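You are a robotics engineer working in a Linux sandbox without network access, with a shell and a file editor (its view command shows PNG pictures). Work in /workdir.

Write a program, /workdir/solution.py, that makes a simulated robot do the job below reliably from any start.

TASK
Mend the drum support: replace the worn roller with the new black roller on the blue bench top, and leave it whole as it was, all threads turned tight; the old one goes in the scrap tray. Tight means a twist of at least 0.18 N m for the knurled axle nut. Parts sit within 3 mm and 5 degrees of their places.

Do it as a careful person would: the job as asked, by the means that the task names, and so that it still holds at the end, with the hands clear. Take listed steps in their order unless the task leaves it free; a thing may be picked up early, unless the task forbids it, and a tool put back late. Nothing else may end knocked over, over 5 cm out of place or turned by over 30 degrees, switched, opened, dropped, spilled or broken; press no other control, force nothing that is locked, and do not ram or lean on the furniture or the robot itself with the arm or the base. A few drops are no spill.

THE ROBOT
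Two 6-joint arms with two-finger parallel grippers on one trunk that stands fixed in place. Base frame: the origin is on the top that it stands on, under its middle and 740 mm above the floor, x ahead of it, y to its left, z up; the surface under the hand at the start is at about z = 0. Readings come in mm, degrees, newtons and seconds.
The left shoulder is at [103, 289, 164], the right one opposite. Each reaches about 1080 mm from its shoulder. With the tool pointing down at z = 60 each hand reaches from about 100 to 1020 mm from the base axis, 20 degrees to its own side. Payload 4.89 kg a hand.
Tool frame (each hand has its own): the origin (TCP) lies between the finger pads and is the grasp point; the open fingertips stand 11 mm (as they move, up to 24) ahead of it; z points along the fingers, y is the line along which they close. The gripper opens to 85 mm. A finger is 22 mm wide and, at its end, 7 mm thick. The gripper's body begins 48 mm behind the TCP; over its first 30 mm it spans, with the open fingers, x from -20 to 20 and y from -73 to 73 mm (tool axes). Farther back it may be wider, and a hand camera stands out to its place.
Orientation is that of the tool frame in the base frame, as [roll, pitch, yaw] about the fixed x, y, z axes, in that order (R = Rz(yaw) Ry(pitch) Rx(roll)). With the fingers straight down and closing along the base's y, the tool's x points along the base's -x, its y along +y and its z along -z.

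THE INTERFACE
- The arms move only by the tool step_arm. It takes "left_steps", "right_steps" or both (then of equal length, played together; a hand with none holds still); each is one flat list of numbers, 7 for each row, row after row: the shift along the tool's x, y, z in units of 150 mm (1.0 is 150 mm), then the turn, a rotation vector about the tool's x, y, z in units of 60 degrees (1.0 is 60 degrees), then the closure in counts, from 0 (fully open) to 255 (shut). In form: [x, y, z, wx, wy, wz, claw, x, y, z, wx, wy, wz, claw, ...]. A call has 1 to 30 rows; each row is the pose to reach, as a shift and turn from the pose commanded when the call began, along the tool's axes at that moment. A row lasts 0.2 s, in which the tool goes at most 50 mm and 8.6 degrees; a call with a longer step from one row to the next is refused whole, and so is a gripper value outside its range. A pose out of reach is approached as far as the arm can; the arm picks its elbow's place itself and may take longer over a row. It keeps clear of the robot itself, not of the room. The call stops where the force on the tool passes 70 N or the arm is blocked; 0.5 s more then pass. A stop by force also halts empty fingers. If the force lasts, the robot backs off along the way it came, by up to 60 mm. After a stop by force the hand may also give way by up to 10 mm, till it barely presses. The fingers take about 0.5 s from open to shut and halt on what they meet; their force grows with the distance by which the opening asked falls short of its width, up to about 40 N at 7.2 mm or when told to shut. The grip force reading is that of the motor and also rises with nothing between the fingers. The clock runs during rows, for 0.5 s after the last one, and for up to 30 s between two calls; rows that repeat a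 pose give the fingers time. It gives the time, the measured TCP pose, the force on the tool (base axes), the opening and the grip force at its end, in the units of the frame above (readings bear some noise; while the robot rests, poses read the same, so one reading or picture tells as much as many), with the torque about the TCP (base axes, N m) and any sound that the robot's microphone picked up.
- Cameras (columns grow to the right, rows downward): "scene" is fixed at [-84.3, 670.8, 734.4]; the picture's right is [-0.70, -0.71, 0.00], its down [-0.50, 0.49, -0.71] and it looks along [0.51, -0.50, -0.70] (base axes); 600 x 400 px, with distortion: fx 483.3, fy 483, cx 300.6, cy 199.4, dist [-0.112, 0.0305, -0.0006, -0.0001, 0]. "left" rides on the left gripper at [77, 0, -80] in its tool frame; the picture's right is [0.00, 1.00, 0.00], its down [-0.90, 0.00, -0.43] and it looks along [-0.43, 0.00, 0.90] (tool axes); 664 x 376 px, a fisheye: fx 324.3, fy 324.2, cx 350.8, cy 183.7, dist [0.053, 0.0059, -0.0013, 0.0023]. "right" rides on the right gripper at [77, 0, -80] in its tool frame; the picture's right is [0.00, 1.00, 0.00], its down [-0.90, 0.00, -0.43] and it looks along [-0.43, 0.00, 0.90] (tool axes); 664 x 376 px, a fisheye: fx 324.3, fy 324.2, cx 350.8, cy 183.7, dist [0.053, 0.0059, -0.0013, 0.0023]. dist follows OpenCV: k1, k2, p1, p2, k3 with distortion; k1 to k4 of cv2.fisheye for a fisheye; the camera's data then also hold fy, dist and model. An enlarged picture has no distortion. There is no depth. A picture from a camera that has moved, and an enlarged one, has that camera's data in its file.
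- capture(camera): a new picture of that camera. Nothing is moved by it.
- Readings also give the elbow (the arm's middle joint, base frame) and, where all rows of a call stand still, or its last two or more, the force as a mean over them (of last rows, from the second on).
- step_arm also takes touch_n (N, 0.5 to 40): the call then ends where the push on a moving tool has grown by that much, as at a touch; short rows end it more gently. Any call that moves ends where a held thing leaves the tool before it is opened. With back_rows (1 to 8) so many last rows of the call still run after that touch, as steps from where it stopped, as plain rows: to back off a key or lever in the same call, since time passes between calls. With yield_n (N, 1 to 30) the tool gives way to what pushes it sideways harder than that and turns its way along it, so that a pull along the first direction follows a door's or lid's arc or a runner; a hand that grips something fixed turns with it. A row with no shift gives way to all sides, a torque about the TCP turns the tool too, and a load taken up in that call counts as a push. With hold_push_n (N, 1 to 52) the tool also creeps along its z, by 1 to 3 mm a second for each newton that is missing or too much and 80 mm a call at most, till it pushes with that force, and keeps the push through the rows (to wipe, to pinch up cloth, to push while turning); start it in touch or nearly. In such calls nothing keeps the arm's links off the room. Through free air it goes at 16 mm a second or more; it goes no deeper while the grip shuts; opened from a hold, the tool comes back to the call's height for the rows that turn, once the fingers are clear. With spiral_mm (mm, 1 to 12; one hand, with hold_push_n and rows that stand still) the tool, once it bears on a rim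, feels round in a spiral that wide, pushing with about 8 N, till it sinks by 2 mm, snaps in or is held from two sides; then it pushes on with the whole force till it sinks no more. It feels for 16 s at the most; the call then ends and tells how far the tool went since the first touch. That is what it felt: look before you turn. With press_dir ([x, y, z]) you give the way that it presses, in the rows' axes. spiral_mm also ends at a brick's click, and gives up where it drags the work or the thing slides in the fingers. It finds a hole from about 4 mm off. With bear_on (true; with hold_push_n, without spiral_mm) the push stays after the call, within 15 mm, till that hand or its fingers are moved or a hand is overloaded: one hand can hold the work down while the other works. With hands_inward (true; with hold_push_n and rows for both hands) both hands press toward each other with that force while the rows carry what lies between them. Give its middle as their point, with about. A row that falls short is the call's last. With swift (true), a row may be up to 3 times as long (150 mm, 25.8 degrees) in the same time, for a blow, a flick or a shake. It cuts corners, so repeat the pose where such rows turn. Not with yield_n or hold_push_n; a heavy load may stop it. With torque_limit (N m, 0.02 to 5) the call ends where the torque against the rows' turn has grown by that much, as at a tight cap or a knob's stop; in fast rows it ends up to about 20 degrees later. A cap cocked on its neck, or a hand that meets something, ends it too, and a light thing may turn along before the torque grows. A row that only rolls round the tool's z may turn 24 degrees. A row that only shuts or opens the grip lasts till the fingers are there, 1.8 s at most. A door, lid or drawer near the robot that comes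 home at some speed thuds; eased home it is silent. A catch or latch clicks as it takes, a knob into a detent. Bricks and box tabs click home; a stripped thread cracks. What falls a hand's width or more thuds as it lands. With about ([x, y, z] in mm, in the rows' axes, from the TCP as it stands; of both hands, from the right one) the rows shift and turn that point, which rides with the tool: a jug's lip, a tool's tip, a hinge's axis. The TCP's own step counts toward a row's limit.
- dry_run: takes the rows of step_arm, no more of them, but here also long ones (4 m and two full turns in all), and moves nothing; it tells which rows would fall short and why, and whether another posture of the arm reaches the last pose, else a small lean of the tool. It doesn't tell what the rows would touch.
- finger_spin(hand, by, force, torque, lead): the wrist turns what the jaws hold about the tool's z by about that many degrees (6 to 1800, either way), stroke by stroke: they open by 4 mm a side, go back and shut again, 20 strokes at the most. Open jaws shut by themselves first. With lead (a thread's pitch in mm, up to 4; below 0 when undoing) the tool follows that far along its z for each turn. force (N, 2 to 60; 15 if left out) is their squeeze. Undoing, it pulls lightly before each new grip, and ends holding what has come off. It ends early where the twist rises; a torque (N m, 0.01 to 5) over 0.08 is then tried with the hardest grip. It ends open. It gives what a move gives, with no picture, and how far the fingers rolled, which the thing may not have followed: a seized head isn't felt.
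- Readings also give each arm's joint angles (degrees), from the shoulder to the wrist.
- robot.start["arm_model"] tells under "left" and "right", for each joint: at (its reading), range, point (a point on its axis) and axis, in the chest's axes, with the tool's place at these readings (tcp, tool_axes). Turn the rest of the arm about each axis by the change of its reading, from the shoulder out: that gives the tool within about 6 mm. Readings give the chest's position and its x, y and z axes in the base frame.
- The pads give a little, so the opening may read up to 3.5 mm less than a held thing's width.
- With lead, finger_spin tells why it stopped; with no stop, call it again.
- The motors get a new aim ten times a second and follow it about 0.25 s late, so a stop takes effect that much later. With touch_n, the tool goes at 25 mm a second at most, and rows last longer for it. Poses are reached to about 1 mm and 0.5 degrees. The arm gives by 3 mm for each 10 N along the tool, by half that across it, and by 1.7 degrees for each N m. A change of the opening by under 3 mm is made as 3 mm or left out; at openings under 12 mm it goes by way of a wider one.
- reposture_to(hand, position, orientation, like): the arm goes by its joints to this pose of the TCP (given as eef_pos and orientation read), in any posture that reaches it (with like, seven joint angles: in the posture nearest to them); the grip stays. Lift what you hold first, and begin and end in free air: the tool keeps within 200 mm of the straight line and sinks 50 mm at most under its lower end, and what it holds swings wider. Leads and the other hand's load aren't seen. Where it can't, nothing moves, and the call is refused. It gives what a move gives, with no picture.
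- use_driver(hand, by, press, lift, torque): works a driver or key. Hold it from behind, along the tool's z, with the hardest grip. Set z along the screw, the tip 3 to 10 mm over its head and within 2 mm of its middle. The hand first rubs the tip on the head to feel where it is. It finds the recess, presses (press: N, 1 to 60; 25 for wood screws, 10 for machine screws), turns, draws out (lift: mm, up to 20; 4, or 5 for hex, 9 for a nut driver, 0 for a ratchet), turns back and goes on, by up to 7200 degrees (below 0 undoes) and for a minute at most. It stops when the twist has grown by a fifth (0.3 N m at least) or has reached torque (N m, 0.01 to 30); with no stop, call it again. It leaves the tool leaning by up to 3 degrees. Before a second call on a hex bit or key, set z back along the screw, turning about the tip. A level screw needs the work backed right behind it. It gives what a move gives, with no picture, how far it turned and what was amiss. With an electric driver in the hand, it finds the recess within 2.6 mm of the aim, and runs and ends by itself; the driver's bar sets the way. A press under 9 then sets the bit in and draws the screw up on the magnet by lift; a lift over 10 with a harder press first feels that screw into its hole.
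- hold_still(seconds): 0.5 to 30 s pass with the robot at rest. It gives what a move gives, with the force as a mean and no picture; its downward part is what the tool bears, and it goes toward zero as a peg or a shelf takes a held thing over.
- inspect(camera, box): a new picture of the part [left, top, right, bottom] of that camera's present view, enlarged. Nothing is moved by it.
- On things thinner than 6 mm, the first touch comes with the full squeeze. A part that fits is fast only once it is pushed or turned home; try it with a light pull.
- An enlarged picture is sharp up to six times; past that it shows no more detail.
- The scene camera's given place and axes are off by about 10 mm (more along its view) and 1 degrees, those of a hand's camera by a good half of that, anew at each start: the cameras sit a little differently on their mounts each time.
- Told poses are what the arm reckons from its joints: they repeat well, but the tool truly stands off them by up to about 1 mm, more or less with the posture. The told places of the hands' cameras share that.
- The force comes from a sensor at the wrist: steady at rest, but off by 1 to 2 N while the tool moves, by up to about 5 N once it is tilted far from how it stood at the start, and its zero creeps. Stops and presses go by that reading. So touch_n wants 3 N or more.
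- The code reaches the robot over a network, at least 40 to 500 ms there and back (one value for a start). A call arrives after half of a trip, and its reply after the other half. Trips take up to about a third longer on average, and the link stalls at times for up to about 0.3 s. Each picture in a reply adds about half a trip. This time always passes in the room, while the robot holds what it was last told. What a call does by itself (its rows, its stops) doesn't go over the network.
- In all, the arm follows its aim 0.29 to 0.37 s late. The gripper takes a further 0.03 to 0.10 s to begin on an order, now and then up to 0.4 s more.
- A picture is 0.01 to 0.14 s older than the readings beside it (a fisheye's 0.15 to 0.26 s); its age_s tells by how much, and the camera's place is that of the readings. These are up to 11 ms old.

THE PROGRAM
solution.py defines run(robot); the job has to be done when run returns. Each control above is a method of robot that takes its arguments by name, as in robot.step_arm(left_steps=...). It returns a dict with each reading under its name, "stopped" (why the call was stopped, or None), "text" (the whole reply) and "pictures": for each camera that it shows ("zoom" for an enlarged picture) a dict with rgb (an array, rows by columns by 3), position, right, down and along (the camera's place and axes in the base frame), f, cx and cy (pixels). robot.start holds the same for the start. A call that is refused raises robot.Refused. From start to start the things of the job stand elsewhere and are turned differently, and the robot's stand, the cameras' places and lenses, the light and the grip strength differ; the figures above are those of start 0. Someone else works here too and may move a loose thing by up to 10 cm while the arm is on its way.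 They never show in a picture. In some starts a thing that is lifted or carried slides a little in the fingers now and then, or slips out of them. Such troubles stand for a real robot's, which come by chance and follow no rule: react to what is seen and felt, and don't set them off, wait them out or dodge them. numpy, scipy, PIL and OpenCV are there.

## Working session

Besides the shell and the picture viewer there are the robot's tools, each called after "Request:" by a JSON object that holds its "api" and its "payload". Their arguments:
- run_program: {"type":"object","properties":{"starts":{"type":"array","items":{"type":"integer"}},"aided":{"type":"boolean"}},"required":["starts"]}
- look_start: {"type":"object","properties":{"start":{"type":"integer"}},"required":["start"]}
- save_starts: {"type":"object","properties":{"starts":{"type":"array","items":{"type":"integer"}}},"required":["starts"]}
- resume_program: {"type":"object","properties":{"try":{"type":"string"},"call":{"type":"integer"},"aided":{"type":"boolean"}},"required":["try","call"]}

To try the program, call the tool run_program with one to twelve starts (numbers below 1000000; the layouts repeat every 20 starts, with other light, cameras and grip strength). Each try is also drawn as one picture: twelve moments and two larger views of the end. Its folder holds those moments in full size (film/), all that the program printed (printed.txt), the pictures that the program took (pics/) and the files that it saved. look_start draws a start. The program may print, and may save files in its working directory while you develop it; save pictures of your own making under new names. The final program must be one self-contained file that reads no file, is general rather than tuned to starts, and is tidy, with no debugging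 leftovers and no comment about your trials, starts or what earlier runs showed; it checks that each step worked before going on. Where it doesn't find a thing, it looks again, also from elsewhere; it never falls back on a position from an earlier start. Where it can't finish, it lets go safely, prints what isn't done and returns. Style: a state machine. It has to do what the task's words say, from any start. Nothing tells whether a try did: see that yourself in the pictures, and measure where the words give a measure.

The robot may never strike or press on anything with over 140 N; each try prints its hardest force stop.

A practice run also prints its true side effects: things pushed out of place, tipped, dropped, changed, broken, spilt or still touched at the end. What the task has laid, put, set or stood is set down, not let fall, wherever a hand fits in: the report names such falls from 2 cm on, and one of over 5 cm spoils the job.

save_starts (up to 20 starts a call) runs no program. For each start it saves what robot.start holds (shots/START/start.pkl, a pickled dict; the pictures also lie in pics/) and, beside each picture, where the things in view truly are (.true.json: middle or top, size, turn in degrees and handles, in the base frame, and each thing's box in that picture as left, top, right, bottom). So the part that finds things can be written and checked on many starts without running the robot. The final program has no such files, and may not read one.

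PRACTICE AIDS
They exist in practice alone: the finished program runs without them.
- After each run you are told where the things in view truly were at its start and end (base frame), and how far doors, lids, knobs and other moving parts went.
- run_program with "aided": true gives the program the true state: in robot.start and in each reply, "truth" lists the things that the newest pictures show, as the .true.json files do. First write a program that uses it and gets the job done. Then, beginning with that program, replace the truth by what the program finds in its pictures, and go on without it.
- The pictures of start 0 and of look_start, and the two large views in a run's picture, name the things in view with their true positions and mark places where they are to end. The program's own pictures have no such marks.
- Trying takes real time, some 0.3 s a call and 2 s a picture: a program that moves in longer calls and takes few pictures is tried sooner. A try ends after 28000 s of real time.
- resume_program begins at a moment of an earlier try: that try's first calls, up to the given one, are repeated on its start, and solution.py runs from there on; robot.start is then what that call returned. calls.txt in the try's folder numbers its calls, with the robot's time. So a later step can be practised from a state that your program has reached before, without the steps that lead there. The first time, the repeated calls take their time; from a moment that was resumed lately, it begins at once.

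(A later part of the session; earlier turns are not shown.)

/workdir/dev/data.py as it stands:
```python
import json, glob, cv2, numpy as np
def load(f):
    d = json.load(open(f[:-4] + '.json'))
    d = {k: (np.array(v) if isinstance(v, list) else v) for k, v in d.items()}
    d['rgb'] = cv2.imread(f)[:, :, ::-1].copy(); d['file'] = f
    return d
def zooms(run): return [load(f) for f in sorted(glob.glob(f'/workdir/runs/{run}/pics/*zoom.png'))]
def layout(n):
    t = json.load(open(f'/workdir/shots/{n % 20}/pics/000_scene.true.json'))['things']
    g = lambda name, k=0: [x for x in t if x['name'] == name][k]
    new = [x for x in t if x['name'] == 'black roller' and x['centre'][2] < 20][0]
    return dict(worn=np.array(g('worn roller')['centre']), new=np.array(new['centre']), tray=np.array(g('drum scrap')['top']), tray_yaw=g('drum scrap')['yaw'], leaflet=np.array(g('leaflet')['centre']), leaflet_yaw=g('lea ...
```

```bash
cd /workdir; sed -n 331,800p dev/p3_job.py; cat dev/dbg.py dev/build.py dev/log.sh dev/off.py
```

```text
        self.take_on_axle()
        return self.lift_off

    def regrip(self, end):
        """Take the nut anew with the wrist at one end of its range."""
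        hand = self.hand
        hand.open(NUT.opening)
        hand.roll(hand.swing(hand.place) + end * hand.WRIST_RANGE - hand.pose.yaw)
        if not hand.grip(2 * NUT.radius):
            raise Trouble('the fingers did not find it')

    def unscrew(self):
        """Turn the nut up its thread till a light pull lifts it."""
        hand = self.hand
        self.take_on_axle(-1)
        for _ in range(12):
            hand.roll(STROKE, PITCH * STROKE / 360)
            if hand.place[2] - NUT.depth > NUT.seat + PITCH * (THREAD_TURNS - 0.5):
                held = hand.pose
                if not hand.move(held.raised(5), 1, touch_n=3):
                    return self.lift_off
                hand.move(held)
            self.regrip(-1)
        raise Trouble('it does not come off the thread')

    def lift_off(self):
        """Draw the gripped part off the axle."""
        hand = self.hand
        hand.move(hand.pose.raised(8), 1.5, touch_n=20)
        dbg('lifted', hand.read('ft_force'))  #dbg
        if hand.move(hand.pose.at_height(HOVER), touch_n=5):
            raise Trouble('it sticks on the axle')
        self.stack.pop()
        view = self.view(CLOSE, at(self.axle.place, 75))
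        self.find_plate(view)  #dbg
        self.grip = self.find_grip(view) or self.grip
        return self.choose

    def free_spots(self):
        """Bare places on the bench, the nearest to the axle first, but none that the camera sees behind it."""
        views = [View(picture, self.mount) for picture in self.overview]
        shifts = lattice(*[np.arange(-300, 301, 20)] * 2)
        shifts = shifts[(shifts[:, 0] < 0) | (np.abs(shifts[:, 1]) > 70)]
        spots = np.array([self.axle.place + spin(self.axle.yaw) @ at(shift, 10) for shift in shifts])
        spots = spots[np.min([block.distance(spots) for block in self.blocks()], 0) > self.part.radius + 38]
        for spot in sorted(spots, key=lambda spot: apart(spot, self.axle.place)):
            bare = evidence(views, 'blue', np.vstack([circle(radius, 0, 12, spot)[0] for radius in (15, 40)])).mean()
            if bare > 0.8 and apart(spot, self.hand.foot) > 280 and apart(spot, (0, 0)) > 160:
                yield at(spot, 0)

    def park(self):
        """Stand the held part on a free spot of the bench."""
        for spot in itertools.islice(self.free_spots(), 30):
            pose = self.hover_for([self.carrying(at(spot, self.part.height / 2), yaw) for yaw in YAWS], 2)
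            if pose:
                self.set_down(pose)
                self.loose[self.part] = spot
                return self.choose
        raise Trouble('there is no free spot for it')

    def scrap(self):
        """Stand the worn roller in the tray."""
        def middle(slant):
            return at(self.tray.place, TRAY_FLOOR + WORN.height / 2 + WORN.radius * abs(math.sin(math.radians(slant))))

        pose = self.hover_for([self.carrying(middle(slant), yaw, slant) for yaw in YAWS for slant in (0, -12, 12, -22, 22)], 60)
        if not pose:
            raise Trouble('the tray is out of reach')
        place, yaw, score = scan([self.view(WIDE)], TRAY_SIDES_PATTERN, self.tray.place, 130, 2, np.arange(-90, 90, 3))
        dbg('tray', place, yaw, score)  #dbg
        if score < 0.45 or apart(place, self.tray.place) > 15:
            raise Trouble('the tray is not where it was')
        self.set_down(pose)
        self.loose[WORN] = None
        if self.find_standing(self.view(CLOSE, self.tray.place), WORN, self.tray.place, TRAY_FLOOR) is None:
            raise Trouble('it does not show in the tray')
        del self.loose[WORN]
        self.scrapped = True
        return self.choose

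    # ------------------------------------------------------------ states: putting together

    def pick_up(self):
        """Take the part from the bench."""
        part, hand = self.part, self.hand
        hand.opening = part.opening
        middle = at(self.loose[part], part.height / 2)
        pose = self.hover_for([self.holding(middle, yaw, tilt) for yaw in YAWS for tilt in (0, -15, 15, -25, 25, -35, 35)])
        if not pose:
            raise Trouble('it is out of reach')
        place = self.find_standing(self.view(CLOSE, middle), part, middle)
        if place is None:
            raise Trouble('it is not where it was')
        self.loose[part] = place
        if apart(place, middle) > 8:
            return self.pick_up
        shift = place - at(middle, 0)
        self.take(Pose(pose.place + shift, pose.yaw, pose.tilt), middle + shift)
        del self.loose[part]
        hand.move(hand.pose.at_height(HOVER), 20)
        return self.park if pose.tilt else self.choose

    def put_on(self):
        """Bring the held part down over the axle till it rests."""
        part, hand = self.part, self.hand
        grip = self.find_grip(self.over_axle())
        if not grip or abs(grip.pitch) > 8:
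            self.grip = grip or self.grip
            return self.park
        self.grip = grip
        yaw, attempt = hand.pose.yaw, self.visits['put_on', part]
        aim = self.axle.place + (attempt > 2) * spin(90 * attempt + yaw) @ (1.2, 0, 0)
        rest = self.carrying(at(aim, part.seat + {NUT: PITCH * THREAD_TURNS, CAP: 3}.get(part, 0)), yaw)
        self.lower(self.carrying(at(aim, AXLE_TIP + part.height / 2 + 3), yaw))
        goal = rest.raised(-6)
        for push in (4, 6, 8, 8):
            before = hand.place[2]
            touched = hand.move(goal, 2, touch_n=push)
            dbg('put on', touched, hand.place - rest.place)  #dbg
            if not touched:
                break
            if hand.place[2] - rest.place[2] < 2.5:
                return self.press_home if part is CAP else self.let_go
            if push > 6 and before - hand.place[2] < 1:
                break
            goal = Pose(at(hand.place + 0.15 * hand.read('ft_force'), goal.place[2]), goal.yaw, goal.tilt)
        print(f'{part.name}: it did not go down on the axle.')
        if hand.move(hand.pose.at_height(HOVER), touch_n=6):
            raise Trouble('it sticks on the axle')
        return self.put_on

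    def screw_on(self):
        """Run the nut down its thread and turn it tight."""
        hand = self.hand
        self.take_on_axle(1)
        for _ in range(12):
            if hand.roll(-STROKE, -PITCH * STROKE / 360, torque_limit=0.1) and self.tighten():
                self.tight = True
                return self.let_go
            self.regrip(1)
        raise Trouble('it does not come tight')

    def tighten(self):
        """Turn on in small steps; returns whether the twist rose to tight."""
        hand = self.hand
        if hand.pose.yaw - hand.swing(hand.place) < 60 - hand.WRIST_RANGE:
            self.regrip(1)
        for _ in range(14):
            hand.roll(-4)
            if abs(hand.read('wrist_torque')[2]) > TIGHT:
                return True
        return False

    def press_home(self):
        hand = self.hand
        goal = self.carrying(at(self.axle.place, CAP.seat), hand.pose.yaw)
        for force in (10, 20, 25):
            hand.move(hand.pose.at_height(goal.place[2] - 9), 1, touch_n=force)
            dbg('press', force, hand.place - goal.place)  #dbg
            hand.move(hand.pose.raised(0.3 * max(0, hand.read('ft_force')[2])))
        return self.let_go

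    def let_go(self):
        """Leave the part on the axle and see that it sits at its place."""
        part, hand = self.part, self.hand
        hand.open(part.opening)
        if part not in self.stack:
            self.stack.append(part)
        hand.move(hand.pose.at_height(HOVER), 25)
        if part is NUT and not self.tight:
            return self.choose
        hand.roll(self.axle.yaw - hand.pose.yaw)
        height = self.find_on_axle(self.over_axle(), part)
        if height is None or abs(height - part.seat) > 2:
            raise GiveUp('it does not sit at its place')
        return self.choose

    # ------------------------------------------------------------ states: trouble and the end

    def recover(self):
        """Get the hand free, then look over the bench again."""
        hand, part = self.hand, self.part
        if part in self.stack or not hand.width:
            hand.open(max(hand.gap, part.opening if part else 0))
        if hand.place[2] < HOVER:
            hand.move(hand.pose.at_height(HOVER), touch_n=10)
        if part and not hand.width and part not in self.stack:
            self.loose.setdefault(part, None)
        return self.survey

    def give_up(self, reason):
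        print(f'Gave up: {reason}.')

    def finish(self):
        self.hand.move(self.hand.pose.at_height(250))
        print('The drum support is mended.')


def run(robot):
    Job(robot).run()


np.set_printoptions(precision=2, suppress=True, linewidth=200)
def dbg(*a):
    print('   ', *[round(float(v), 2) if isinstance(v, (float, np.floating)) else v for v in a])
def dbg_call(h, rows, options):
    r = h.reading
    extra = ' | '.join(l for l in r['text'].split('\n') if not l.startswith(('left_', 'right_', 'chest', 'time', 'left joints', 'right joints', 'stopped')))
    st = (r['stopped'] or '').replace('the force on the tool changed by as much as was asked', 'TOUCH').replace("; the commanded pose now lies on the row's line, as far along as the tool got", '')
    print('        . t%.1f n%d %s p%s o%s F%s T%s g%.1f j%.0f %s %s' % (r['time'], len(rows), options or '', h.place, h.read('orientation'), h.read('ft_force'), h.read('wrist_torque'), h.gap, h.read('joint angles')[6], st[:200], extra[:400]))
_look = Hand.look
class _Spy:
    def __init__(s, r): s.r = r; s.Refused = r.Refused; s.start = r.start; s.seen = {}
    def __getattr__(s, k): return getattr(s.r, k)
    def dry_run(s, **k):
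        r = s.r.dry_run(**k)
        if 'short' in r['text']: print('        ? ' + r['text'][10:150])
        return r
    def inspect(s, **k):
        r = s.r.inspect(**k)
        out = []
        for t in r.get('truth', []):
            if t['name'] == 'drum scrap': continue
            d = '%s %s y%d t%d' % (t['name'], [round(v, 1) for v in t.get('centre', t.get('top'))], t['yaw'], t.get('tilt') or 0)
            if d not in s.seen: out.append(d)
            s.seen[d] = 1
        print('        # picture', '; '.join(out))
        return r
_run = run
def run(robot): _run(_Spy(robot))
import sys as _sys
_run2 = run
def run(robot):
    keep = _sys.stdout; _sys.stdout = open('log.txt', 'w', buffering=1)
    try: _run2(robot)
    finally:
        _sys.stdout.close(); _sys.stdout = keep
        print(''.join(l for l in open('log.txt') if not l.startswith(' '))[-600:])
import sys, re
parts = [open(f'/workdir/dev/{f}.py').read() for f in ('head', 'p1_vision', 'p2_hand', 'p3_job')]
src = parts[0] + '\n' + ''.join(parts[1:])
if 'final' in sys.argv:
    src = ''.join(l for l in src.splitlines(True) if '#dbg' not in l)
else:
    src += open('/workdir/dev/dbg.py').read()
    for extra in sys.argv[1:]: src += '\n\n' + open(f'/workdir/dev/{extra}').read()
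compile(src, 'solution.py', 'exec')
open('/workdir/solution.py', 'w').write(src); print(len(src.splitlines()), 'lines')
#!/bin/bash
# log.sh run from to : the calls between two robot times
awk -v a=$2 -v b=$3 '/^        \. t/{t=substr($2,2)+0} t>=a && t<=b' /workdir/runs/$1/log.txt | sed 's/^ *//; s/  */ /g; s/\[ /[/g' | cut -c1-${4:-260}
"""offline helpers"""
import re
from data import *
src=''.join(open(f'/workdir/dev/{f}.py').read() for f in ('head','p1_vision','p2_hand','p3_job'))
exec(src); exec(open('/workdir/dev/dbg.py').read())
def log(run):
    """for each picture: state, last tcp, orientation, following lines"""
    out=[]; state=None; p=o=None; cur=None; mount=np.zeros(6)
    arr=lambda s: np.array([float(v) for v in s.split()])
    for l in open(f'/workdir/runs/{run}/log.txt'):
        l=l.strip()
        if l.startswith('=='): state=l[3:]
        elif l.startswith('. t'):
            p=arr(re.search(r' p\[(.*?)\]',l)[1]); o=arr(re.search(r' o\[(.*?)\]',l)[1]); t=float(l.split()[1][1:]); cur=None
        elif l.startswith('# picture'):
            cur=dict(state=state,p=p,o=o,t=t,truth=l[9:],after=[]); out.append(cur)
        elif cur is not None: cur['after'].append(l)
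        if l.startswith('calibrated'): mount=arr(re.findall(r'\[(.*?)\]',l)[-2])[:6]
    files=sorted(glob.glob(f'/workdir/runs/{run}/pics/*zoom.png'))
    for d,f in zip(out,files): d['file']=f
    return out,mount
def overlay(view,items,colour=(0,255,0),im=None):
    im=view.rgb[:,:,::-1].astype('u1').copy() if im is None else im
    for shape,sight in items:
        for p in drawn(shape,sight)[1]: cv2.circle(im,tuple(np.round(p*16).astype(int)),11,colour,-1,cv2.LINE_AA,4)
    return im
def sheet(ims,cols,out='/workdir/tmp/m.png',scale=1):
    h=max(i.shape[0] for i in ims); w=max(i.shape[1] for i in ims); rows=-(-len(ims)//cols); M=np.zeros((rows*h,cols*w,3),'u1')
    for k,im in enumerate(ims): M[k//cols*h:k//cols*h+im.shape[0],k%cols*w:k%cols*w+im.shape[1]]=im
    cv2.imwrite(out,cv2.resize(M,None,fx=scale,fy=scale,interpolation=cv2.INTER_AREA) if scale!=1 else M)
import pickle
def pic(run,d):
    """the picture as the program would have it"""
    p=load(d['file']); j=json.load(open(f'/workdir/runs/{run}/pics/000_left.json'))
    st=pickle.load(open('/workdir/shots/%d/start.pkl'%(int(run.split('start')[1])%20),'rb'))
    e0=camera_axes(j).T@(np.array(j['position'])-st['left_eef_pos'])
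    p['position']=d['p']+camera_axes(p)@e0
    return p
def calib(views,place,yaw=0):
    PL=Plate(); items=[(v,s) for s in (CAP,PL) for v in views]
    sights=lambda x:[v.sight(at(x[6:8],CAP.seat*(s is CAP)),spin(x[8]),x[:6]) for v,s in items]
    start,spread=[0]*6+[*place[:2],yaw],(6,6,6,.7,.7,.7,15,15,4)
    caps=[scan([v],SEATED_CAP_PATTERN,place,45,1)[0] for v in views]
    sh=[v.pixel(at(c,84))-v.pixel(at(place,84)) for v,c in zip(views,caps)]
    rough,_=fit(start,spread,items[:len(views)],sights,sh,())
    sh=[best_shift(v,s,g,30 if s is CAP else 60)[0] for (v,s),g in zip(items,sights(rough))]
    return fit(rough,spread,items,sights,sh,(10,7,4,3,2.5))
```

```bash
cd /workdir; grep -v "^        [.?] " runs/016_start41/log.txt | cut -c1-260 | head -150
```

```text
    == prepare None 0.0
    == survey None 3.2
        # picture black roller [228.0, 384.0, 13.0] y-165 t0; keeper ring [252.0, 150.0, 48.0] y-90 t0; black roller [252.0, -10.0, 29.0] y-90 t0; keeper ring [252.0, -10.0, 48.0] y-90 t0; knurled axle nut [252.0, 150.0, 60.0] y-90 t0; fluff cap [252.0, 150.0,
        # picture scrap tray [349.0, -211.0, 14.0] y-62 t0
    bracket [252.  60.   0.] 0.0 0.96
    leaflet [366.  94.   0.] 16.0 0.94
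    tray [ 352.8 -222.4    0. ] -62.0 0.91
    new roller [227. 373.   0.] 0.87
    == calibrate None 11.9
        # picture 
        # picture 
        # picture 
        # picture 
    calibrated [  2.9   -0.4   -0.61   0.06   0.89   0.33 251.89 150.16   0.27] [  4.5   -0.5    7.     0.45   0.35   1.   252.03 150.1   -0.28] [0.83 0.8  0.71 0.73 1.   0.93 0.72 1.  ]
    bracket [252.  70.   0.] 0.0 0.95
    leaflet [362. 104.   0.] 14.0 0.98
    tray [ 348. -210.    0.] -62.5 0.92
    new roller [228.5 382.    0. ] 0.85
    == choose None 27.7
    == take_off fluff cap 27.7
        # picture 
    plate [252.18 150.17  -0.35] 1.0
    on axle fluff cap [-0.19 -0.07  0.47] 0.68 0.69
    == lift_off fluff cap 34.9
    lifted [0.6 0.1 0.2]
        # picture fluff cap [252.0, 151.0, 117.0] y-90 t0
    plate [251.9  150.25  -0.34] 1.0
    grip fluff cap [ -0.12   0.04 -18.1   -0.01] 0.48 was [ -0.22   0.07 -18.1    0.  ] vs axle [0.18 0.6 ]
    == choose fluff cap 39.1
    == park fluff cap 39.1
    hover for [152.13 150.76  26.85] 0 0
    set down [ 0.27  0.44 -0.25]
    == choose fluff cap 52.1
    == unscrew knurled nut 52.1
        # picture fluff cap [152.0, 151.0, 9.0] y-89 t0
    plate [251.85 150.55  -0.34] 1.0
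    on axle knurled nut [ 0.28 -0.12 -0.14] 0.62 0.76
    == lift_off knurled nut 128.0
    lifted [ 0.2  0.1 -0.2]
        # picture keeper ring [251.0, 151.0, 48.0] y-90 t0; black roller [252.0, -9.0, 29.0] y-90 t0; keeper ring [252.0, -9.0, 48.0] y-90 t0; knurled axle nut [251.0, 151.0, 116.0] y59 t0; knurled axle nut [252.0, -9.0, 60.0] y-90 t0; fluff cap [252.0, -9.0, 
    plate [251.02 150.73  -0.02] 0.81
    grip knurled nut [  1.43   0.   -19.14   0.41] 0.93 was [ -0.11  -0.18 -19.2    0.  ] vs axle [-0.52  0.6 ]
    == choose knurled nut 132.5
    == park knurled nut 132.5
    hover for [149.41  70.76  26.63] 0 -0.41
    set down [ 0.29  0.14 -1.03]
    == choose knurled nut 148.6
    == take_off keeper ring 148.6
        # picture knurled axle nut [150.0, 71.0, 8.0] y-75 t0
    plate [251.15 150.84  -0.08] 1.0
    on axle keeper ring [ 0.09 -0.11 -0.  ] 0.7 0.85
    == lift_off keeper ring 156.4
    lifted [ 0.4 -0.1 -0.4]
        # picture keeper ring [251.0, 151.0, 114.0] y-90 t0
    plate [251.05 150.94  -0.07] 1.0
    grip keeper ring [  0.97   0.05 -21.63   0.49] 1.0 was [  0.55   0.34 -21.1    0.  ] vs axle [ 0.82 -0.09]
    == choose keeper ring 161.8
    == park keeper ring 161.8
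    hover for [149.62 -68.99  26.12] 0 -0.49
    set down [ 0.38 -0.61 -0.42]
    == choose keeper ring 176.0
    == take_off worn roller 176.0
        # picture keeper ring [151.0, -70.0, 5.0] y-90 t0
    plate [250.73 150.88  -0.08] 1.0
    on axle worn roller [ 0.22 -0.08 -0.57] 0.77 0.91
    == lift_off worn roller 186.1
    lifted [ 0.1  0.1 -0.7]
        # picture worn roller [251.0, 151.0, 123.0] y-90 t1
    plate [250.99 150.78  -0.05] 1.0
    grip worn roller [  0.92  -0.17 -12.94   0.3 ] 0.86 was [  0.43  -0.12 -12.8    0.  ] vs axle [ 0.53 -0.25]
    == choose worn roller 192.6
    == scrap worn roller 192.6
    hover for [ 347.01 -209.83   29.94] 0 -0.3
        # picture worn roller [347.0, -210.0, 122.0] y-90 t1
    tray [ 348.57 -211.14    0.  ] -62.57 0.72
    set down [-0.11  0.13 -0.14]
        # picture worn roller [347.0, -210.0, 17.0] y-90 t0; scrap tray [349.0, -212.0, 14.0] y-62 t0
    standing worn roller [ 346.5 -210.     0. ] 1.0 [ 346.98 -209.52] 0.97
    == choose worn roller 207.3
    == pick_up new roller 207.3
    hover for [233.99 382.    24.78] 0 25
        # picture 
    standing new roller [228.33 384.5    0.  ] 1.0 [227.97 384.43] 1.0
    == park new roller 222.8
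    hover for [356.92 411.88  24.8 ] 15 25
    set down [ 0.38 -0.38 -0.1 ]
    == choose new roller 235.9
    == pick_up new roller 235.9
    hover for [351.2  410.69  26.  ] 15 0
        # picture black roller [352.0, 410.0, 13.0] y-150 t0
    standing new roller [351.2  409.94   0.  ] 1.0 [351.56 409.99] 0.96
    == choose new roller 248.5
    == put_on new roller 248.5
        # picture black roller [252.0, 151.0, 122.0] y-166 t0
    plate [251.12 150.76  -0.06] 1.0
    grip new roller [  1.21   0.04 -13.21  -0.04] 0.9 was [  0.41   0.51 -12.7    0.  ] vs axle [1.38 0.67]
    put on True [-0.03 -0.13 -0.51]
    == let_go new roller 263.4
        # picture black roller [250.0, 151.0, 29.0] y-166 t0
    plate [251.17 150.79  -0.05] 1.0
    on axle new roller [-0.17 -0.17 -0.85] 0.82 0.93
    == choose new roller 268.4
    == pick_up keeper ring 268.4
    hover for [150.77 -68.93  25.  ] 0 0
        # picture 
    standing keeper ring [149.27 -69.68   0.  ] 0.87 [150.49 -69.75] 0.93
    == choose keeper ring 282.1
    == put_on keeper ring 282.1
        # picture keeper ring [251.0, 150.0, 113.0] y-83 t0
    plate [251.   150.76  -0.06] 1.0
    grip keeper ring [  0.73   0.06 -21.56   0.51] 0.99 was [  0.09   0.75 -21.1    0.  ] vs axle [ 0.73 -0.1 ]
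    put on True [ 0.62  0.4  -0.56]
    == let_go keeper ring 293.8
        # picture keeper ring [251.0, 151.0, 48.0] y-83 t0
    plate [250.97 150.76  -0.07] 1.0
    on axle keeper ring [0.28 0.33 0.46] 0.64 0.79
    == choose keeper ring 298.7
    == pick_up knurled nut 298.7
    hover for [150.98  70.77  26.5 ] 0 0
        # picture 
    standing knurled nut [152.48  70.77   0.  ] 0.99 [150.12  70.76] 0.95
knurled nut: it slipped out of the fingers.
    == recover knurled nut 310.8
    == survey knurled nut 313.3
        # picture knurled axle nut [168.0, 66.0, 8.0] y-135 t180
        # picture 
    bracket [252.  72.   0.] 0.0 0.96
    leaflet [362. 104.   0.] 14.0 0.98
    tray [ 348. -208.    0.] -62.5 0.61
    fluff cap [151. 152.   0.] 0.99
    knurled nut [167.   65.5   0. ] 0.72
    == choose knurled nut 319.0
    == pick_up knurled nut 319.0
    hover for [167.   65.5  26.5] 0 0
        # picture 
    standing knurled nut [168.5  65.5   0. ] 0.94 [166.7   65.82] 0.72
    == choose knurled nut 332.8
    == put_on knurled nut 332.8
        # picture knurled axle nut [254.0, 152.0, 119.0] y-135 t180
    plate [251.   150.6   -0.05] 1.0
    grip knurled nut [  1.79   0.11 -20.21   1.03] 0.6 was [  0.2    0.62 -18.9    0.  ] vs axle [3.79 1.31]
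    put on False [ 0.06 -0.39 -5.97]
knurled nut: it did not go down on the axle.
    == put_on knurled nut 344.9
        # picture knurled axle nut [253.0, 150.0, 119.0] y-135 t180
    plate [251.11 150.74  -0.05] 1.0
    grip knurled nut [  2.06  -0.   -20.46   0.64] 0.61 was [  1.79   0.11 -20.21   1.03] vs axle [ 2.26 -0.65]
    put on False [ 0.29  0.15 -6.14]
knurled nut: it did not go down on the axle.
    == put_on knurled nut 356.3
```

```bash
cd /workdir; dev/log.sh 016_start41 298 314 230; echo ------; grep -v "^        [.?] " runs/016_start43/log.txt | cut -c1-200 | grep -n -i -E "slip|==|leaflet|t180|t90" | head -70
```

```text
. t298.7 n2 p[250.9 150.4 135. ] o[179.9 -0.2 179.8] F[0.3 -0.3 0.1] T[0.05 0.03 -0.01] g45.6 j31 head pan, tilt: [23.7, 61.7]
# picture keeper ring [251.0, 151.0, 48.0] y-83 t0
plate [250.97 150.76 -0.07] 1.0
on axle keeper ring [0.28 0.33 0.46] 0.64 0.79
== choose keeper ring 298.7
== pick_up knurled nut 298.7
. t301.2 n5 p[151.1 70.9 135.4] o[179.9 -0.1 179.8] F[0.5 0. 0.6] T[0. 0.08 0. ] g42.8 j53 head pan, tilt: [23.7, 61.7]
hover for [150.98 70.77 26.5 ] 0 0
# picture 
standing knurled nut [152.48 70.77 0. ] 0.99 [150.12 70.76] 0.95
. t306.5 n4 {'touch_n': 5} p[149.6 70.7 34.7] o[179.9 -0.2 179.8] F[0.8 0.1 0.7] T[0. 0.11 0.01] g42.8 j54 head pan, tilt: [23.7, 61.7]
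. t307.8 n2 {'touch_n': 5} p[150.5 71.3 26.2] o[179.9 -0.2 179.8] F[0.6 0.1 0.8] T[0. 0.08 0. ] g42.8 j53 head pan, tilt: [23.7, 61.7]
. t308.9 n1 p[150.5 71.3 26.3] o[179.9 -0.2 179.8] F[0.5 0.1 0.9] T[-0.01 0.07 0. ] g29.2 j53 head pan, tilt: [23.7, 61.7]
. t310.8 n7 p[150.1 71.2 135. ] o[180. -0.1 179.8] F[0.8 -0.1 0.4] T[0.03 0.09 -0.01] g0.0 j53 stopped in row 7 (left hand): the held thing left the tool; the commanded pose is now the measured one head pan, tilt: [23.7, 61.7]
knurled nut: it slipped out of the fingers.
== recover knurled nut 310.8
. t312.1 n1 p[150.2 71. 134.8] o[179.9 -0.2 179.8] F[0.8 0.1 0.2] T[-0.01 0.1 -0.01] g43.2 j53 head pan, tilt: [23.7, 61.7]
. t313.3 n2 {'touch_n': 10} p[150.2 71.1 134.8] o[179.9 -0.2 179.8] F[0.9 0.1 0.5] T[0. 0.12 0. ] g43.2 j53 head pan, tilt: [23.7, 61.7]
== survey knurled nut 313.3
------
1:    == prepare None 0.0
2:    == survey None 3.0
6:    leaflet [378.   75.6   0. ] -1.2 0.98
9:    == calibrate None 10.6
16:    leaflet [374.  74.   0.] -2.0 0.97
19:    == choose None 25.1
20:    == take_off fluff cap 25.1
24:    == lift_off fluff cap 32.7
29:    == choose fluff cap 36.9
30:    == park fluff cap 36.9
33:    == choose fluff cap 49.6
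34:    == unscrew knurled nut 49.6
38:    == lift_off knurled nut 123.2
43:    == choose knurled nut 127.6
44:    == park knurled nut 127.6
45:knurled nut: it slipped out of the fingers.
46:    == recover knurled nut 130.9
47:    == survey knurled nut 133.1
48:        # picture knurled axle nut [300.0, 158.0, 8.0] y28 t180
51:    leaflet [374.  74.   0.] -2.0 0.97
56:    == choose knurled nut 138.1
57:    == take_off keeper ring 138.1
61:    == lift_off keeper ring 147.9
66:    == choose keeper ring 153.2
67:    == park keeper ring 153.2
70:    == choose keeper ring 166.2
71:    == take_off worn roller 166.2
75:    == lift_off worn roller 175.6
80:    == choose worn roller 182.0
81:    == scrap worn roller 182.0
86:        # picture worn roller [430.0, -284.0, 17.0] y-90 t0; leaflet [485.0, 67.0, 133.0] y-89 t0
88:    == choose worn roller 196.1
89:    == pick_up new roller 196.1
93:    == choose new roller 210.1
94:    == put_on new roller 210.1
100:    == let_go new roller 224.8
104:    == choose new roller 229.6
105:    == pick_up keeper ring 229.6
109:    == choose keeper ring 241.6
110:    == put_on keeper ring 241.6
115:    == let_go keeper ring 252.6
119:    == choose keeper ring 257.1
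120:    == pick_up knurled nut 257.1
124:    == choose knurled nut 269.3
125:    == put_on knurled nut 269.3
126:        # picture knurled axle nut [304.0, 50.0, 119.0] y75 t180
131:    == put_on knurled nut 281.2
132:        # picture knurled axle nut [303.0, 50.0, 119.0] y75 t180
137:    == put_on knurled nut 292.4
138:        # picture knurled axle nut [304.0, 51.0, 118.0] y75 t180
145:    == put_on knurled nut 303.0
153:    == put_on knurled nut 313.6
160:    == recover knurled nut 323.0
161:    == survey knurled nut 325.6
165:    leaflet [386.  66.   0.] 0.0 0.99
168:    == choose knurled nut 330.7
169:    == put_on knurled nut 330.7
170:        # picture knurled axle nut [306.0, 51.0, 119.0] y74 t180
177:    == put_on knurled nut 343.0
178:        # picture knurled axle nut [304.0, 50.0, 119.0] y74 t180
185:    == put_on knurled nut 355.9
```

```bash
cd /workdir; grep -v "^        [.?] " runs/016_start52/log.txt | cut -c1-200 | sed -n '/== pick_up new/,$p' | head -120
```

```text
    == pick_up new roller 223.6
    hover for [267.86 316.    25.56] 0 15
        # picture 
    standing new roller [264.5 319.    0. ] 1.0 [265.05 319.16] 0.98
    == park new roller 239.6
    hover for [343.11 391.12  25.9 ] 0 15
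    set down [ 0.29 -0.12 -0.2 ]
    == choose new roller 253.1
    == pick_up new roller 253.1
    hover for [339.56 391.17  26.  ] 0 0
        # picture black roller [340.0, 391.0, 13.0] y-52 t0
    standing new roller [339.56 391.17   0.  ] 1.0 [339.58 391.16] 0.96
    == choose new roller 266.2
    == put_on new roller 266.2
        # picture black roller [202.0, 150.0, 108.0] y-54 t0
    plate [200.55 150.55   0.23] 1.0
    grip new roller [ -3.43   0.51 -16.36   0.73] 0.3 was [  0.38  -0.04 -12.9    0.  ] vs axle [-3.39  0.44]
    == park new roller 269.1
    hover for [339.22 391.15  25.9 ] 0 0
new roller: the hand met something on its way down.
    == recover new roller 277.5
    == survey new roller 282.3
        # picture black roller [345.0, 190.0, 353.0] y-55 t12
        # picture black roller [355.0, -30.0, 332.0] y-55 t12
    bracket [202.  70.   0.] 0.0 0.91
    leaflet [342.  40.   0.] -14.0 0.93
    tray [ 108. -202.    0.] -80.0 0.67
    fluff cap [101.  131.5   0. ] 0.99
    knurled nut [299.  230.5   0. ] 0.8
    keeper ring [ 99.5 118.    0. ] 0.46
    == choose new roller 288.3
    == put_on new roller 288.3
        # picture black roller [204.0, 151.0, 108.0] y-54 t0
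    plate [200.06 150.48   0.19] 1.0
    grip new roller [ -2.51  -0.95 -20.08  -3.79] 0.34 was [  0.38  -0.04 -12.9    0.  ] vs axle [-0.27 -0.54]
    == park new roller 292.4
    hover for [338.88 390.99  25.9 ] 0 0
new roller: the hand met something on its way down.
    == recover new roller 300.8
    == survey new roller 305.6
        # picture black roller [344.0, 191.0, 353.0] y-55 t12
        # picture black roller [354.0, -30.0, 333.0] y-55 t12
    bracket [200.  70.   0.] 0.0 0.92
    leaflet [342.  40.   0.] -14.0 0.93
    tray [ 106. -202.    0.] -80.0 0.66
    fluff cap [101.  131.5   0. ] 0.99
    knurled nut [299. 232.   0.] 0.82
    keeper ring [ 92. 136.   0.] 0.48
    == choose new roller 311.5
    == put_on new roller 311.5
        # picture black roller [202.0, 149.0, 107.0] y-55 t1
    plate [200.23 150.49   0.2 ] 1.0
    grip new roller [ -3.35   0.32 -16.38   0.87] 0.32 was [  0.38  -0.04 -12.9    0.  ] vs axle [-2.78 -0.48]
    == park new roller 315.6
    hover for [339.02 391.02  25.9 ] 0 0
new roller: the hand met something on its way down.
    == recover new roller 324.0
    == survey new roller 328.8
        # picture black roller [345.0, 192.0, 352.0] y-56 t10
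        # picture black roller [354.0, -30.0, 332.0] y-56 t10
    bracket [201.33  70.67   0.  ] 0.0 0.91
    leaflet [341.  41.   0.] -14.0 0.92
    tray [ 106. -202.    0.] -80.0 0.67
    fluff cap [ 99.5 131.5   0. ] 0.99
    knurled nut [299. 232.   0.] 0.82
    keeper ring [ 93.5 134.5   0. ] 0.48
    == choose new roller 334.8
    == put_on new roller 334.8
        # picture black roller [204.0, 149.0, 104.0] y-56 t2
    plate [200.49 150.23   0.23] 1.0
    grip new roller [ -2.98  -0.27 -18.03  -1.83] 0.3 was [  0.38  -0.04 -12.9    0.  ] vs axle [-1.57 -1.6 ]
    == park new roller 338.8
    hover for [339.15 390.82  25.9 ] 0 0
new roller: the hand met something on its way down.
    == recover new roller 347.1
    == survey new roller 351.7
        # picture black roller [344.0, 193.0, 352.0] y-56 t12
        # picture black roller [353.0, -30.0, 333.0] y-56 t12
    bracket [201.33  70.67   0.  ] 0.0 0.91
    leaflet [342.  42.   0.] -14.0 0.92
    tray [ 106. -202.    0.] -80.0 0.67
    fluff cap [101.  131.5   0. ] 0.99
    knurled nut [299.  230.5   0. ] 0.8
    keeper ring [102.5 118.    0. ] 0.47
    == choose new roller 357.8
    == put_on new roller 357.8
        # picture black roller [204.0, 149.0, 104.0] y-56 t1
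    plate [200.29 150.65   0.2 ] 1.0
    grip new roller [ -3.35  -0.8  -17.89  -1.69] 0.27 was [  0.38  -0.04 -12.9    0.  ] vs axle [-0.95 -1.45]
    == park new roller 362.1
    hover for [339.09 391.16  25.9 ] 0 0
new roller: the hand met something on its way down.
    == recover new roller 370.4
    == survey new roller 375.1
        # picture black roller [345.0, 192.0, 352.0] y-57 t12
        # picture black roller [353.0, -30.0, 332.0] y-57 t12
    bracket [200.  70.   0.] 0.0 0.92
    leaflet [342.  42.   0.] -14.0 0.92
    tray [ 106. -204.    0.] -80.0 0.67
    fluff cap [101.  131.5   0. ] 0.99
    knurled nut [299.  230.5   0. ] 0.8
    keeper ring [ 93.5 134.5   0. ] 0.46
    == choose new roller 381.1
    == put_on new roller 381.1
        # picture black roller [202.0, 149.0, 104.0] y-56 t0
    plate [200.3  150.32   0.21] 1.0
    grip new roller [ -3.41  -1.04 -18.28  -2.64] 0.34 was [  0.38  -0.04 -12.9    0.  ] vs axle [-3.11 -1.77]
    == park new roller 385.2
new roller: it slipped out of the fingers.
    == recover new roller 388.8
    == survey new roller 391.7
        # picture black roller [286.0, 468.0, 13.0] y106 t180
        # picture 
    bracket [201.33  70.67   0.  ] 0.0 0.91
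    leaflet [342.  40.   0.] -14.0 0.98
    tray [ 106.67 -202.67    0.  ] -80.0 0.67
    fluff cap [100. 131.   0.] 0.99
    knurled nut [299. 229.   0.] 0.82
    keeper ring [ 93. 134.   0.] 0.48
    new roller [284.  464.5   0. ] 0.8
```

```bash
cd /workdir; dev/log.sh 016_start52 253 278 200; echo -----; dev/log.sh 016_start43 127 133 230; echo; dev/log.sh 016_start43 182 196 200
```

```text
. t253.1 n6 p[343.2 390.7 135.2] o[180. -15. 179.9] F[0.4 0.8 -0.2] T[-0.09 0.03 -0.03] g71.0 j-17 
== choose new roller 253.1
== pick_up new roller 253.1
. t255.2 n3 p[340. 391.6 135. ] o[-179.9 0. 179.9] F[0.4 -0.1 0.6] T[0. 0.06 -0.04] g71.0 j-23 
hover for [339.56 391.17 26. ] 0 0
# picture black roller [340.0, 391.0, 13.0] y-52 t0
standing new roller [339.56 391.17 0. ] 1.0 [339.58 391.16] 0.96
. t260.8 n4 {'touch_n': 5} p[339.3 391.4 34.1] o[-179.9 0. 179.9] F[0.4 -0.2 0.2] T[0.05 0.05 0. ] g70.6 j-23 
. t262.1 n2 {'touch_n': 5} p[339.2 391.2 25.9] o[-179.9 0. 179.9] F[0.1 -0.3 1. ] T[0.05 0.02 -0.02] g70.6 j-23 
. t264.0 n1 p[339.2 391.2 25.9] o[-179.9 0. 179.9] F[0.3 0. 0.3] T[0.01 0.05 -0.01] g55.8 j-23 
. t266.2 n7 p[339.4 391.3 134.5] o[-179.9 0. 179.9] F[0.5 0.5 -0.5] T[-0.08 0.06 -0.01] g55.4 j-23 
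== choose new roller 266.2
== put_on new roller 266.2
. t269.1 n9 p[200.6 150.5 135.9] o[180. -0.1 -179.6] F[0.2 0.2 -0.5] T[-0.02 0.02 -0.01] g55.4 j37 
# picture black roller [202.0, 150.0, 108.0] y-54 t0
plate [200.55 150.55 0.23] 1.0
grip new roller [-3.43 0.51 -16.36 0.73] 0.3 was [0.38 -0.04 -12.9 0. ] vs axle [-3.39 0.44]
== park new roller 269.1
. t272.6 n9 p[339.4 391.5 133.8] o[180. 0.1 179.9] F[0.3 -0.2 -0.2] T[0.01 0.05 -0.03] g55.4 j-23 
hover for [339.22 391.15 25.9 ] 0 0
. t277.5 n4 {'touch_n': 5} p[338.7 390.6 40.8] o[179.9 0.1 179.9] F[-0.3 0.5 0.9] T[-0.07 0. -0.03] g55.4 j-23 stopped in row 4 (left hand): TOUCH 
new roller: the hand met something on its way down.
== recover new roller 277.5
-----
. t127.6 n2 {'touch_n': 5} p[302.2 48.9 134.8] o[-179.9 0.1 -54.2] F[0.1 -0.6 -0.3] T[0.11 0. 0.01] g28.8 j165 
# picture knurled axle nut [302.0, 50.0, 116.0] y51 t0
plate [301.98 50.1 0.05] 0.78
grip knurled nut [1.89 -0.03 -19.27 0.07] 0.97 was [0.54 0.3 -19.7 0. ] vs axle [-0.86 0.35]
== choose knurled nut 127.6
== park knurled nut 127.6
. t130.9 n17 p[300.5 133.9 134.8] o[-179.9 0.1 -142.3] F[0.4 -0.7 0.4] T[0.1 0.05 0.02] g0.0 j67 stopped in row 12 (left hand): the held thing left the tool; the commanded pose is now the measured one heard: thud
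knurled nut: it slipped out of the fingers.
== recover knurled nut 130.9
. t132.0 n1 p[300.5 133.9 134.8] o[-179.8 0.1 -142.2] F[0.3 -0.9 0.2] T[0.14 0.04 0.01] g43.2 j67 

. t182.0 n4 {'touch_n': 5} p[302.4 50.3 135. ] o[180. 0.2 -179.9] F[0.2 -0.5 -0.6] T[0.09 0.04 0.01] g55.9 j39 
# picture worn roller [302.0, 50.0, 122.0] y-90 t1
plate [302.21 49.77 0.02] 1.0
grip worn roller [-0.21 -0.29 -12.96 0.22] 0.91 was [-0.59 -0.5 -13.2 0. ] vs axle [-0.02 0.24]
== choose worn roller 182.0
== scrap worn roller 182.0
. t185.4 n11 p[429.5 -283.6 134.7] o[180. 0.2 -179.9] F[-0.3 -0.2 -0.6] T[0.04 -0.02 0.01] g55.9 j53 
hover for [430.16 -283.71 29.96] 0 -0.22
# picture worn roller [429.0, -284.0, 122.0] y-90 t1
tray [432. -287. 0.] -66.0 0.75
. t190.1 n4 {'touch_n': 5} p[431. -284. 42.7] o[180. 0.2 -179.9] F[0.3 -0.4 0.2] T[0.08 0.05 0.04] g55.9 j53 the left forearm leant on something, up to 5 N
. t191.3 n2 {'touch_n': 5} p[429.9 -283.1 35. ] o[180. 0.2 -179.9] F[0.3 -0.6 0.1] T[0.09 0.06 0.03] g55.9 j53 
. t193.1 n9 {'touch_n': 3} p[430.5 -284. 30.4] o[-179.9 0.2 -179.9] F[-0.2 -0.3 1.5] T[0.01 -0.01 0.04] g55.9 j53 stopped in row 6 (left hand): TOUCH 
set down [0.34 -0.29 0.44]
. t194.2 n1 p[430.5 -284. 30.3] o[-179.9 0.2 -179.9] F[-0.3 -0.5 -0.1] T[0.1 -0.03 0.04] g70.1 j53 
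```

```bash
cd /workdir; for s in 42 44 47 53 59; do echo "#### $s"; grep -v "^        [.?] " runs/016_start$s/log.txt | cut -c1-170 | grep -E "^[a-zA-Z]|put on|press|grip|on axle" ; done
```

```text
#### 42
    on axle fluff cap [-0.16 -0.09  0.25] 0.7 0.72
    grip fluff cap [ -0.86  -0.13 -18.    -0.27] 0.49 was [ -0.71  -0.08 -18.     0.  ] vs axle [-0.   -0.02]
    on axle knurled nut [ 0.24 -0.12 -0.33] 0.61 0.79
    grip knurled nut [  1.46  -0.04 -19.07   0.11] 0.94 was [ -0.57  -0.12 -18.9    0.  ] vs axle [-0.14  1.19]
    on axle keeper ring [ 0.16 -0.12 -0.02] 0.7 0.88
    grip keeper ring [  0.44  -0.19 -21.06   0.15] 0.99 was [  0.     0.08 -21.1    0.  ] vs axle [ 0.44 -0.05]
    on axle worn roller [ 0.08 -0.13 -0.23] 0.79 0.92
    grip worn roller [ -0.42  -0.33 -12.87   0.17] 0.92 was [ -0.47  -0.33 -12.7    0.  ] vs axle [-0.05 -0.04]
new roller: the fingers did not find it.
    grip new roller [ -0.22  -0.14 -14.03   0.13] 0.94 was [ -0.46  -0.33 -13.7    0.  ] vs axle [ 1.36 -2.15]
    put on True [-0.01  0.15 -0.33]
    on axle new roller [-0.32  0.03 -0.63] 0.84 0.92
    grip keeper ring [  0.02  -0.15 -20.62   0.22] 1.0 was [ -0.59  -0.08 -20.4    0.  ] vs axle [0.09 0.11]
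    put on True [ 0.27 -0.48 -0.02]
    on axle keeper ring [-0.02 -0.3  -0.12] 0.67 0.84
    grip knurled nut [  0.22  -0.28 -18.6    0.22] 0.96 was [ -0.44  -0.74 -18.5    0.  ] vs axle [ 0.12 -0.37]
    put on True [-0.01  0.03 -0.4 ]
    on axle knurled nut [ 0.16 -0.1   7.39] 0.64 0.81
    on axle knurled nut [ 0.12 -0.13  0.  ] 0.66 0.85
    grip fluff cap [  0.35  -0.15 -17.25  -0.38] 0.51 was [ -0.22  -0.05 -17.25   0.  ] vs axle [ 0.86 -0.76]
    put on True [ 0.24 -0.16 -1.85]
    == press_home fluff cap 499.3
    press 10 [-0.26 -0.06  0.15]
    press 20 [-0.26 -0.06  0.15]
    press 25 [-0.26 -0.06 -0.35]
    on axle fluff cap [-0.16 -0.15  0.42] 0.69 0.71
The drum support is mended.
#### 44
    on axle fluff cap [-0.08 -0.01 -0.04] 0.71 0.73
    grip fluff cap [  0.04   0.02 -17.5   -0.21] 0.54 was [  0.2    0.34 -17.5    0.  ] vs axle [ 0.4  -0.09]
    on axle knurled nut [ 0.22 -0.03 -0.54] 0.64 0.85
    grip knurled nut [  1.69   0.1  -19.78   0.11] 0.93 was [ -0.16  -0.06 -19.3    0.  ] vs axle [-0.82  0.93]
    on axle keeper ring [ 0.07 -0.09  0.07] 0.71 0.86
    grip keeper ring [  0.21   0.06 -20.84   0.27] 0.99 was [ -0.03   0.24 -20.5    0.  ] vs axle [0.3 0.1]
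    on axle worn roller [ 0.01 -0.11 -0.35] 0.81 0.92
    grip worn roller [  0.55  -0.11 -12.93   0.11] 0.89 was [  0.54  -0.18 -13.     0.  ] vs axle [0.1 0.4]
    grip new roller [  0.41   0.11 -13.2   -0.08] 0.89 was [ -0.21  -0.04 -13.2    0.  ] vs axle [ 0.26 -0.17]
    put on True [-0.46  0.13 -0.2 ]
    on axle new roller [-0.37 -0.03 -0.46] 0.86 0.95
    grip keeper ring [  1.19   0.05 -20.98   0.35] 1.0 was [  0.79   0.04 -20.7    0.  ] vs axle [1.65 0.16]
    put on True [-0.02 -0.24 -0.27]
    on axle keeper ring [-0.18 -0.15 -0.16] 0.62 0.86
    grip knurled nut [  1.15   0.06 -19.8    0.34] 0.86 was [  0.6   -0.15 -19.4    0.  ] vs axle [1.35 0.09]
    put on True [-0.03  0.09 -0.1 ]
    on axle knurled nut [ 0.14 -0.02  7.32] 0.65 0.85
    on axle knurled nut [ 0.2  -0.1  -0.21] 0.63 0.84
    grip fluff cap [  0.45   0.14 -17.55  -0.18] 0.56 was [  0.65   0.28 -17.55   0.  ] vs axle [1.09 0.8 ]
    put on True [-0.36  0.3  -1.75]
    == press_home fluff cap 473.6
    press 10 [-0.46  0.4   0.15]
    press 20 [-0.46  0.4   0.05]
    press 25 [ 0.14  0.3  -1.35]
    on axle fluff cap [-0.14 -0.05  0.32] 0.71 0.73
The drum support is mended.
#### 47
    on axle fluff cap [-0.03 -0.07  0.03] 0.72 0.73
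    grip fluff cap [ -0.18  -0.09 -18.2   -0.09] 0.52 was [ -0.53   0.3  -18.2    0.  ] vs axle [ 0.39 -0.8 ]
    on axle knurled nut [ 0.25 -0.04 -0.49] 0.74 0.92
    grip knurled nut [  1.9   -0.09 -19.26  -0.09] 0.94 was [ -0.11  -0.11 -19.3    0.  ] vs axle [0.28 1.03]
    on axle keeper ring [ 0.06 -0.13  0.09] 0.71 0.85
    grip keeper ring [  0.01  -0.01 -20.47   0.21] 1.0 was [ -0.02   0.48 -20.6    0.  ] vs axle [-0.19 -0.17]
    on axle worn roller [ 0.1  -0.16 -0.27] 0.82 0.92
    grip worn roller [  1.18  -0.26 -13.44   0.24] 0.91 was [  0.85  -0.31 -13.4    0.  ] vs axle [ 0.37 -0.05]
    grip new roller [  0.38  -0.12 -13.49   0.25] 0.98 was [ -0.08  -0.42 -13.4    0.  ] vs axle [ 0.61 -0.24]
    put on True [ 0.77 -0.64 26.21]
    put on True [ 0.87 -0.44 -0.39]
    on axle new roller [ 0.4  -0.24 -0.16] 0.87 0.95
    grip keeper ring [  0.13  -0.13 -20.75   0.33] 1.0 was [  0.07   0.51 -20.6    0.  ] vs axle [0.43 0.43]
    put on True [ 0.24  0.03 -0.15]
    on axle keeper ring [-0.05 -0.05 -0.08] 0.63 0.82
    grip knurled nut [  0.53   0.04 -19.2    0.06] 0.85 was [ -0.18   0.28 -19.2    0.  ] vs axle [0.7  0.27]
    put on True [ 0.22 -0.03 -0.  ]
    on axle knurled nut [ 0.18 -0.11  7.47] 0.72 0.92
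    on axle knurled nut [ 0.08 -0.12  0.06] 0.74 0.91
    grip fluff cap [  0.05  -0.09 -17.45  -0.34] 0.51 was [ -0.45   0.17 -17.45   0.  ] vs axle [-0.38 -1.01]
    put on True [ 0.32 -0.31 -1.65]
    == press_home fluff cap 401.2
    press 10 [-0.08 -0.31  0.05]
    press 20 [-0.08 -0.31  0.05]
    press 25 [-0.08 -0.31  0.05]
    on axle fluff cap [-0.09 -0.1   0.2 ] 0.72 0.74
The drum support is mended.
#### 53
    on axle fluff cap [-0.09  0.02  0.18] 0.68 0.71
    grip fluff cap [ -0.08   0.03 -18.1   -0.1 ] 0.69 was [ -0.21   0.01 -18.1    0.  ] vs axle [ 0.25 -0.1 ]
    on axle knurled nut [ 0.21 -0.04 -0.22] 0.62 0.82
    grip knurled nut [  1.95   0.02 -19.25   0.13] 0.92 was [  0.28   0.12 -19.2    0.  ] vs axle [-1.26  0.83]
    on axle keeper ring [ 0.02 -0.01 -0.04] 0.72 0.89
    grip keeper ring [ -0.16  -0.05 -20.8    0.38] 1.0 was [ -0.37  -0.26 -20.4    0.  ] vs axle [ 0.39 -0.23]
    on axle worn roller [ 0.1  -0.03 -0.55] 0.81 0.91
    grip worn roller [  0.12  -0.02 -13.34   0.21] 0.94 was [ -0.02   0.08 -13.     0.  ] vs axle [0.09 0.37]
    grip new roller [  1.05   0.06 -13.75  -0.04] 0.96 was [  0.63  -0.31 -13.4    0.  ] vs axle [0.64 0.14]
    put on True [ 0.23 -0.26 -0.25]
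    on axle new roller [-0.05 -0.48 -0.5 ] 0.84 0.94
    grip keeper ring [ -0.13   0.03 -20.54   0.33] 1.0 was [ -0.46   0.03 -20.3    0.  ] vs axle [0.01 0.14]
    put on True [ 0.13  0.04 -0.34]
    on axle keeper ring [-0.25 -0.01 -0.13] 0.63 0.79
    grip knurled nut [  0.07   0.07 -19.18   0.8 ] 0.87 was [ -0.27   0.08 -19.     0.  ] vs axle [-0.59  0.16]
    put on True [ 0.18 -0.04 -0.18]
    on axle knurled nut [ 0.19 -0.01  7.17] 0.68 0.89
    on axle knurled nut [ 0.2  -0.05 -0.32] 0.65 0.89
fluff cap: the fingers did not find it.
    grip fluff cap [ -0.17   0.17 -17.65  -0.36] 0.59 was [ -0.33   0.05 -17.65   0.  ] vs axle [ 1.56 -0.72]
    put on True [ 0.25 -0.32 -1.45]
    == press_home fluff cap 475.7
    press 10 [0.05 0.08 0.05]
    press 20 [-0.05  0.18  0.05]
    press 25 [-0.05  0.08 -0.05]
    on axle fluff cap [-0.09  0.03  0.2 ] 0.68 0.71
The drum support is mended.
#### 59
    on axle fluff cap [-0.06 -0.07  0.15] 0.69 0.71
    grip fluff cap [  0.49  -0.12 -17.    -0.27] 0.59 was [  0.34   0.23 -17.     0.  ] vs axle [-0.26  0.05]
    on axle knurled nut [ 0.31 -0.07 -0.68] 0.65 0.9
    grip knurled nut [  1.34  -0.01 -19.4    0.23] 0.98 was [ -0.36   0.01 -19.4    0.  ] vs axle [-0.34  1.13]
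    on axle keeper ring [ 0.15 -0.02 -0.22] 0.72 0.88
    grip keeper ring [  0.22  -0.05 -21.32   0.2 ] 1.0 was [ -0.13   0.22 -20.8    0.  ] vs axle [ 0.5  -0.34]
    on axle worn roller [ 0.17 -0.03 -0.74] 0.79 0.92
    grip worn roller [  0.5   -0.1  -13.81   0.32] 0.94 was [  0.48  -0.19 -13.3    0.  ] vs axle [0.45 0.49]
    grip new roller [  0.41  -0.02 -13.78   0.34] 0.95 was [  0.16  -0.1  -13.4    0.  ] vs axle [0.85 0.26]
    put on True [-0.17 -0.45 -0.38]
    on axle new roller [-0.35 -0.2  -0.62] 0.86 0.96
    grip keeper ring [  0.77  -0.01 -20.94   0.05] 0.99 was [  0.28   0.23 -20.9    0.  ] vs axle [ 0.31 -0.3 ]
    put on True [ 0.23 -0.3  -0.34]
    on axle keeper ring [-0.18  0.13 -0.31] 0.64 0.82
    grip knurled nut [  0.04  -0.01 -19.58   0.51] 0.86 was [ -0.42   0.18 -19.3    0.  ] vs axle [-0.37  0.31]
    put on True [-0.2   0.31 -0.48]
    on axle knurled nut [ 0.25 -0.03  7.14] 0.65 0.91
    on axle knurled nut [ 0.2  -0.02 -0.39] 0.64 0.87
    grip fluff cap [  0.94  -0.15 -17.55  -0.16] 0.55 was [  0.56   0.04 -17.55   0.  ] vs axle [ 1.97 -0.5 ]
    put on True [ 0.02 -0.   -1.85]
    == press_home fluff cap 482.8
    press 10 [-0.28 -0.2   0.05]
    press 20 [-0.18 -0.2   0.05]
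    press 25 [ 0.22 -0.3  -1.35]
    on axle fluff cap [-0.04 -0.09  0.09] 0.7 0.72
The drum support is mended.
```

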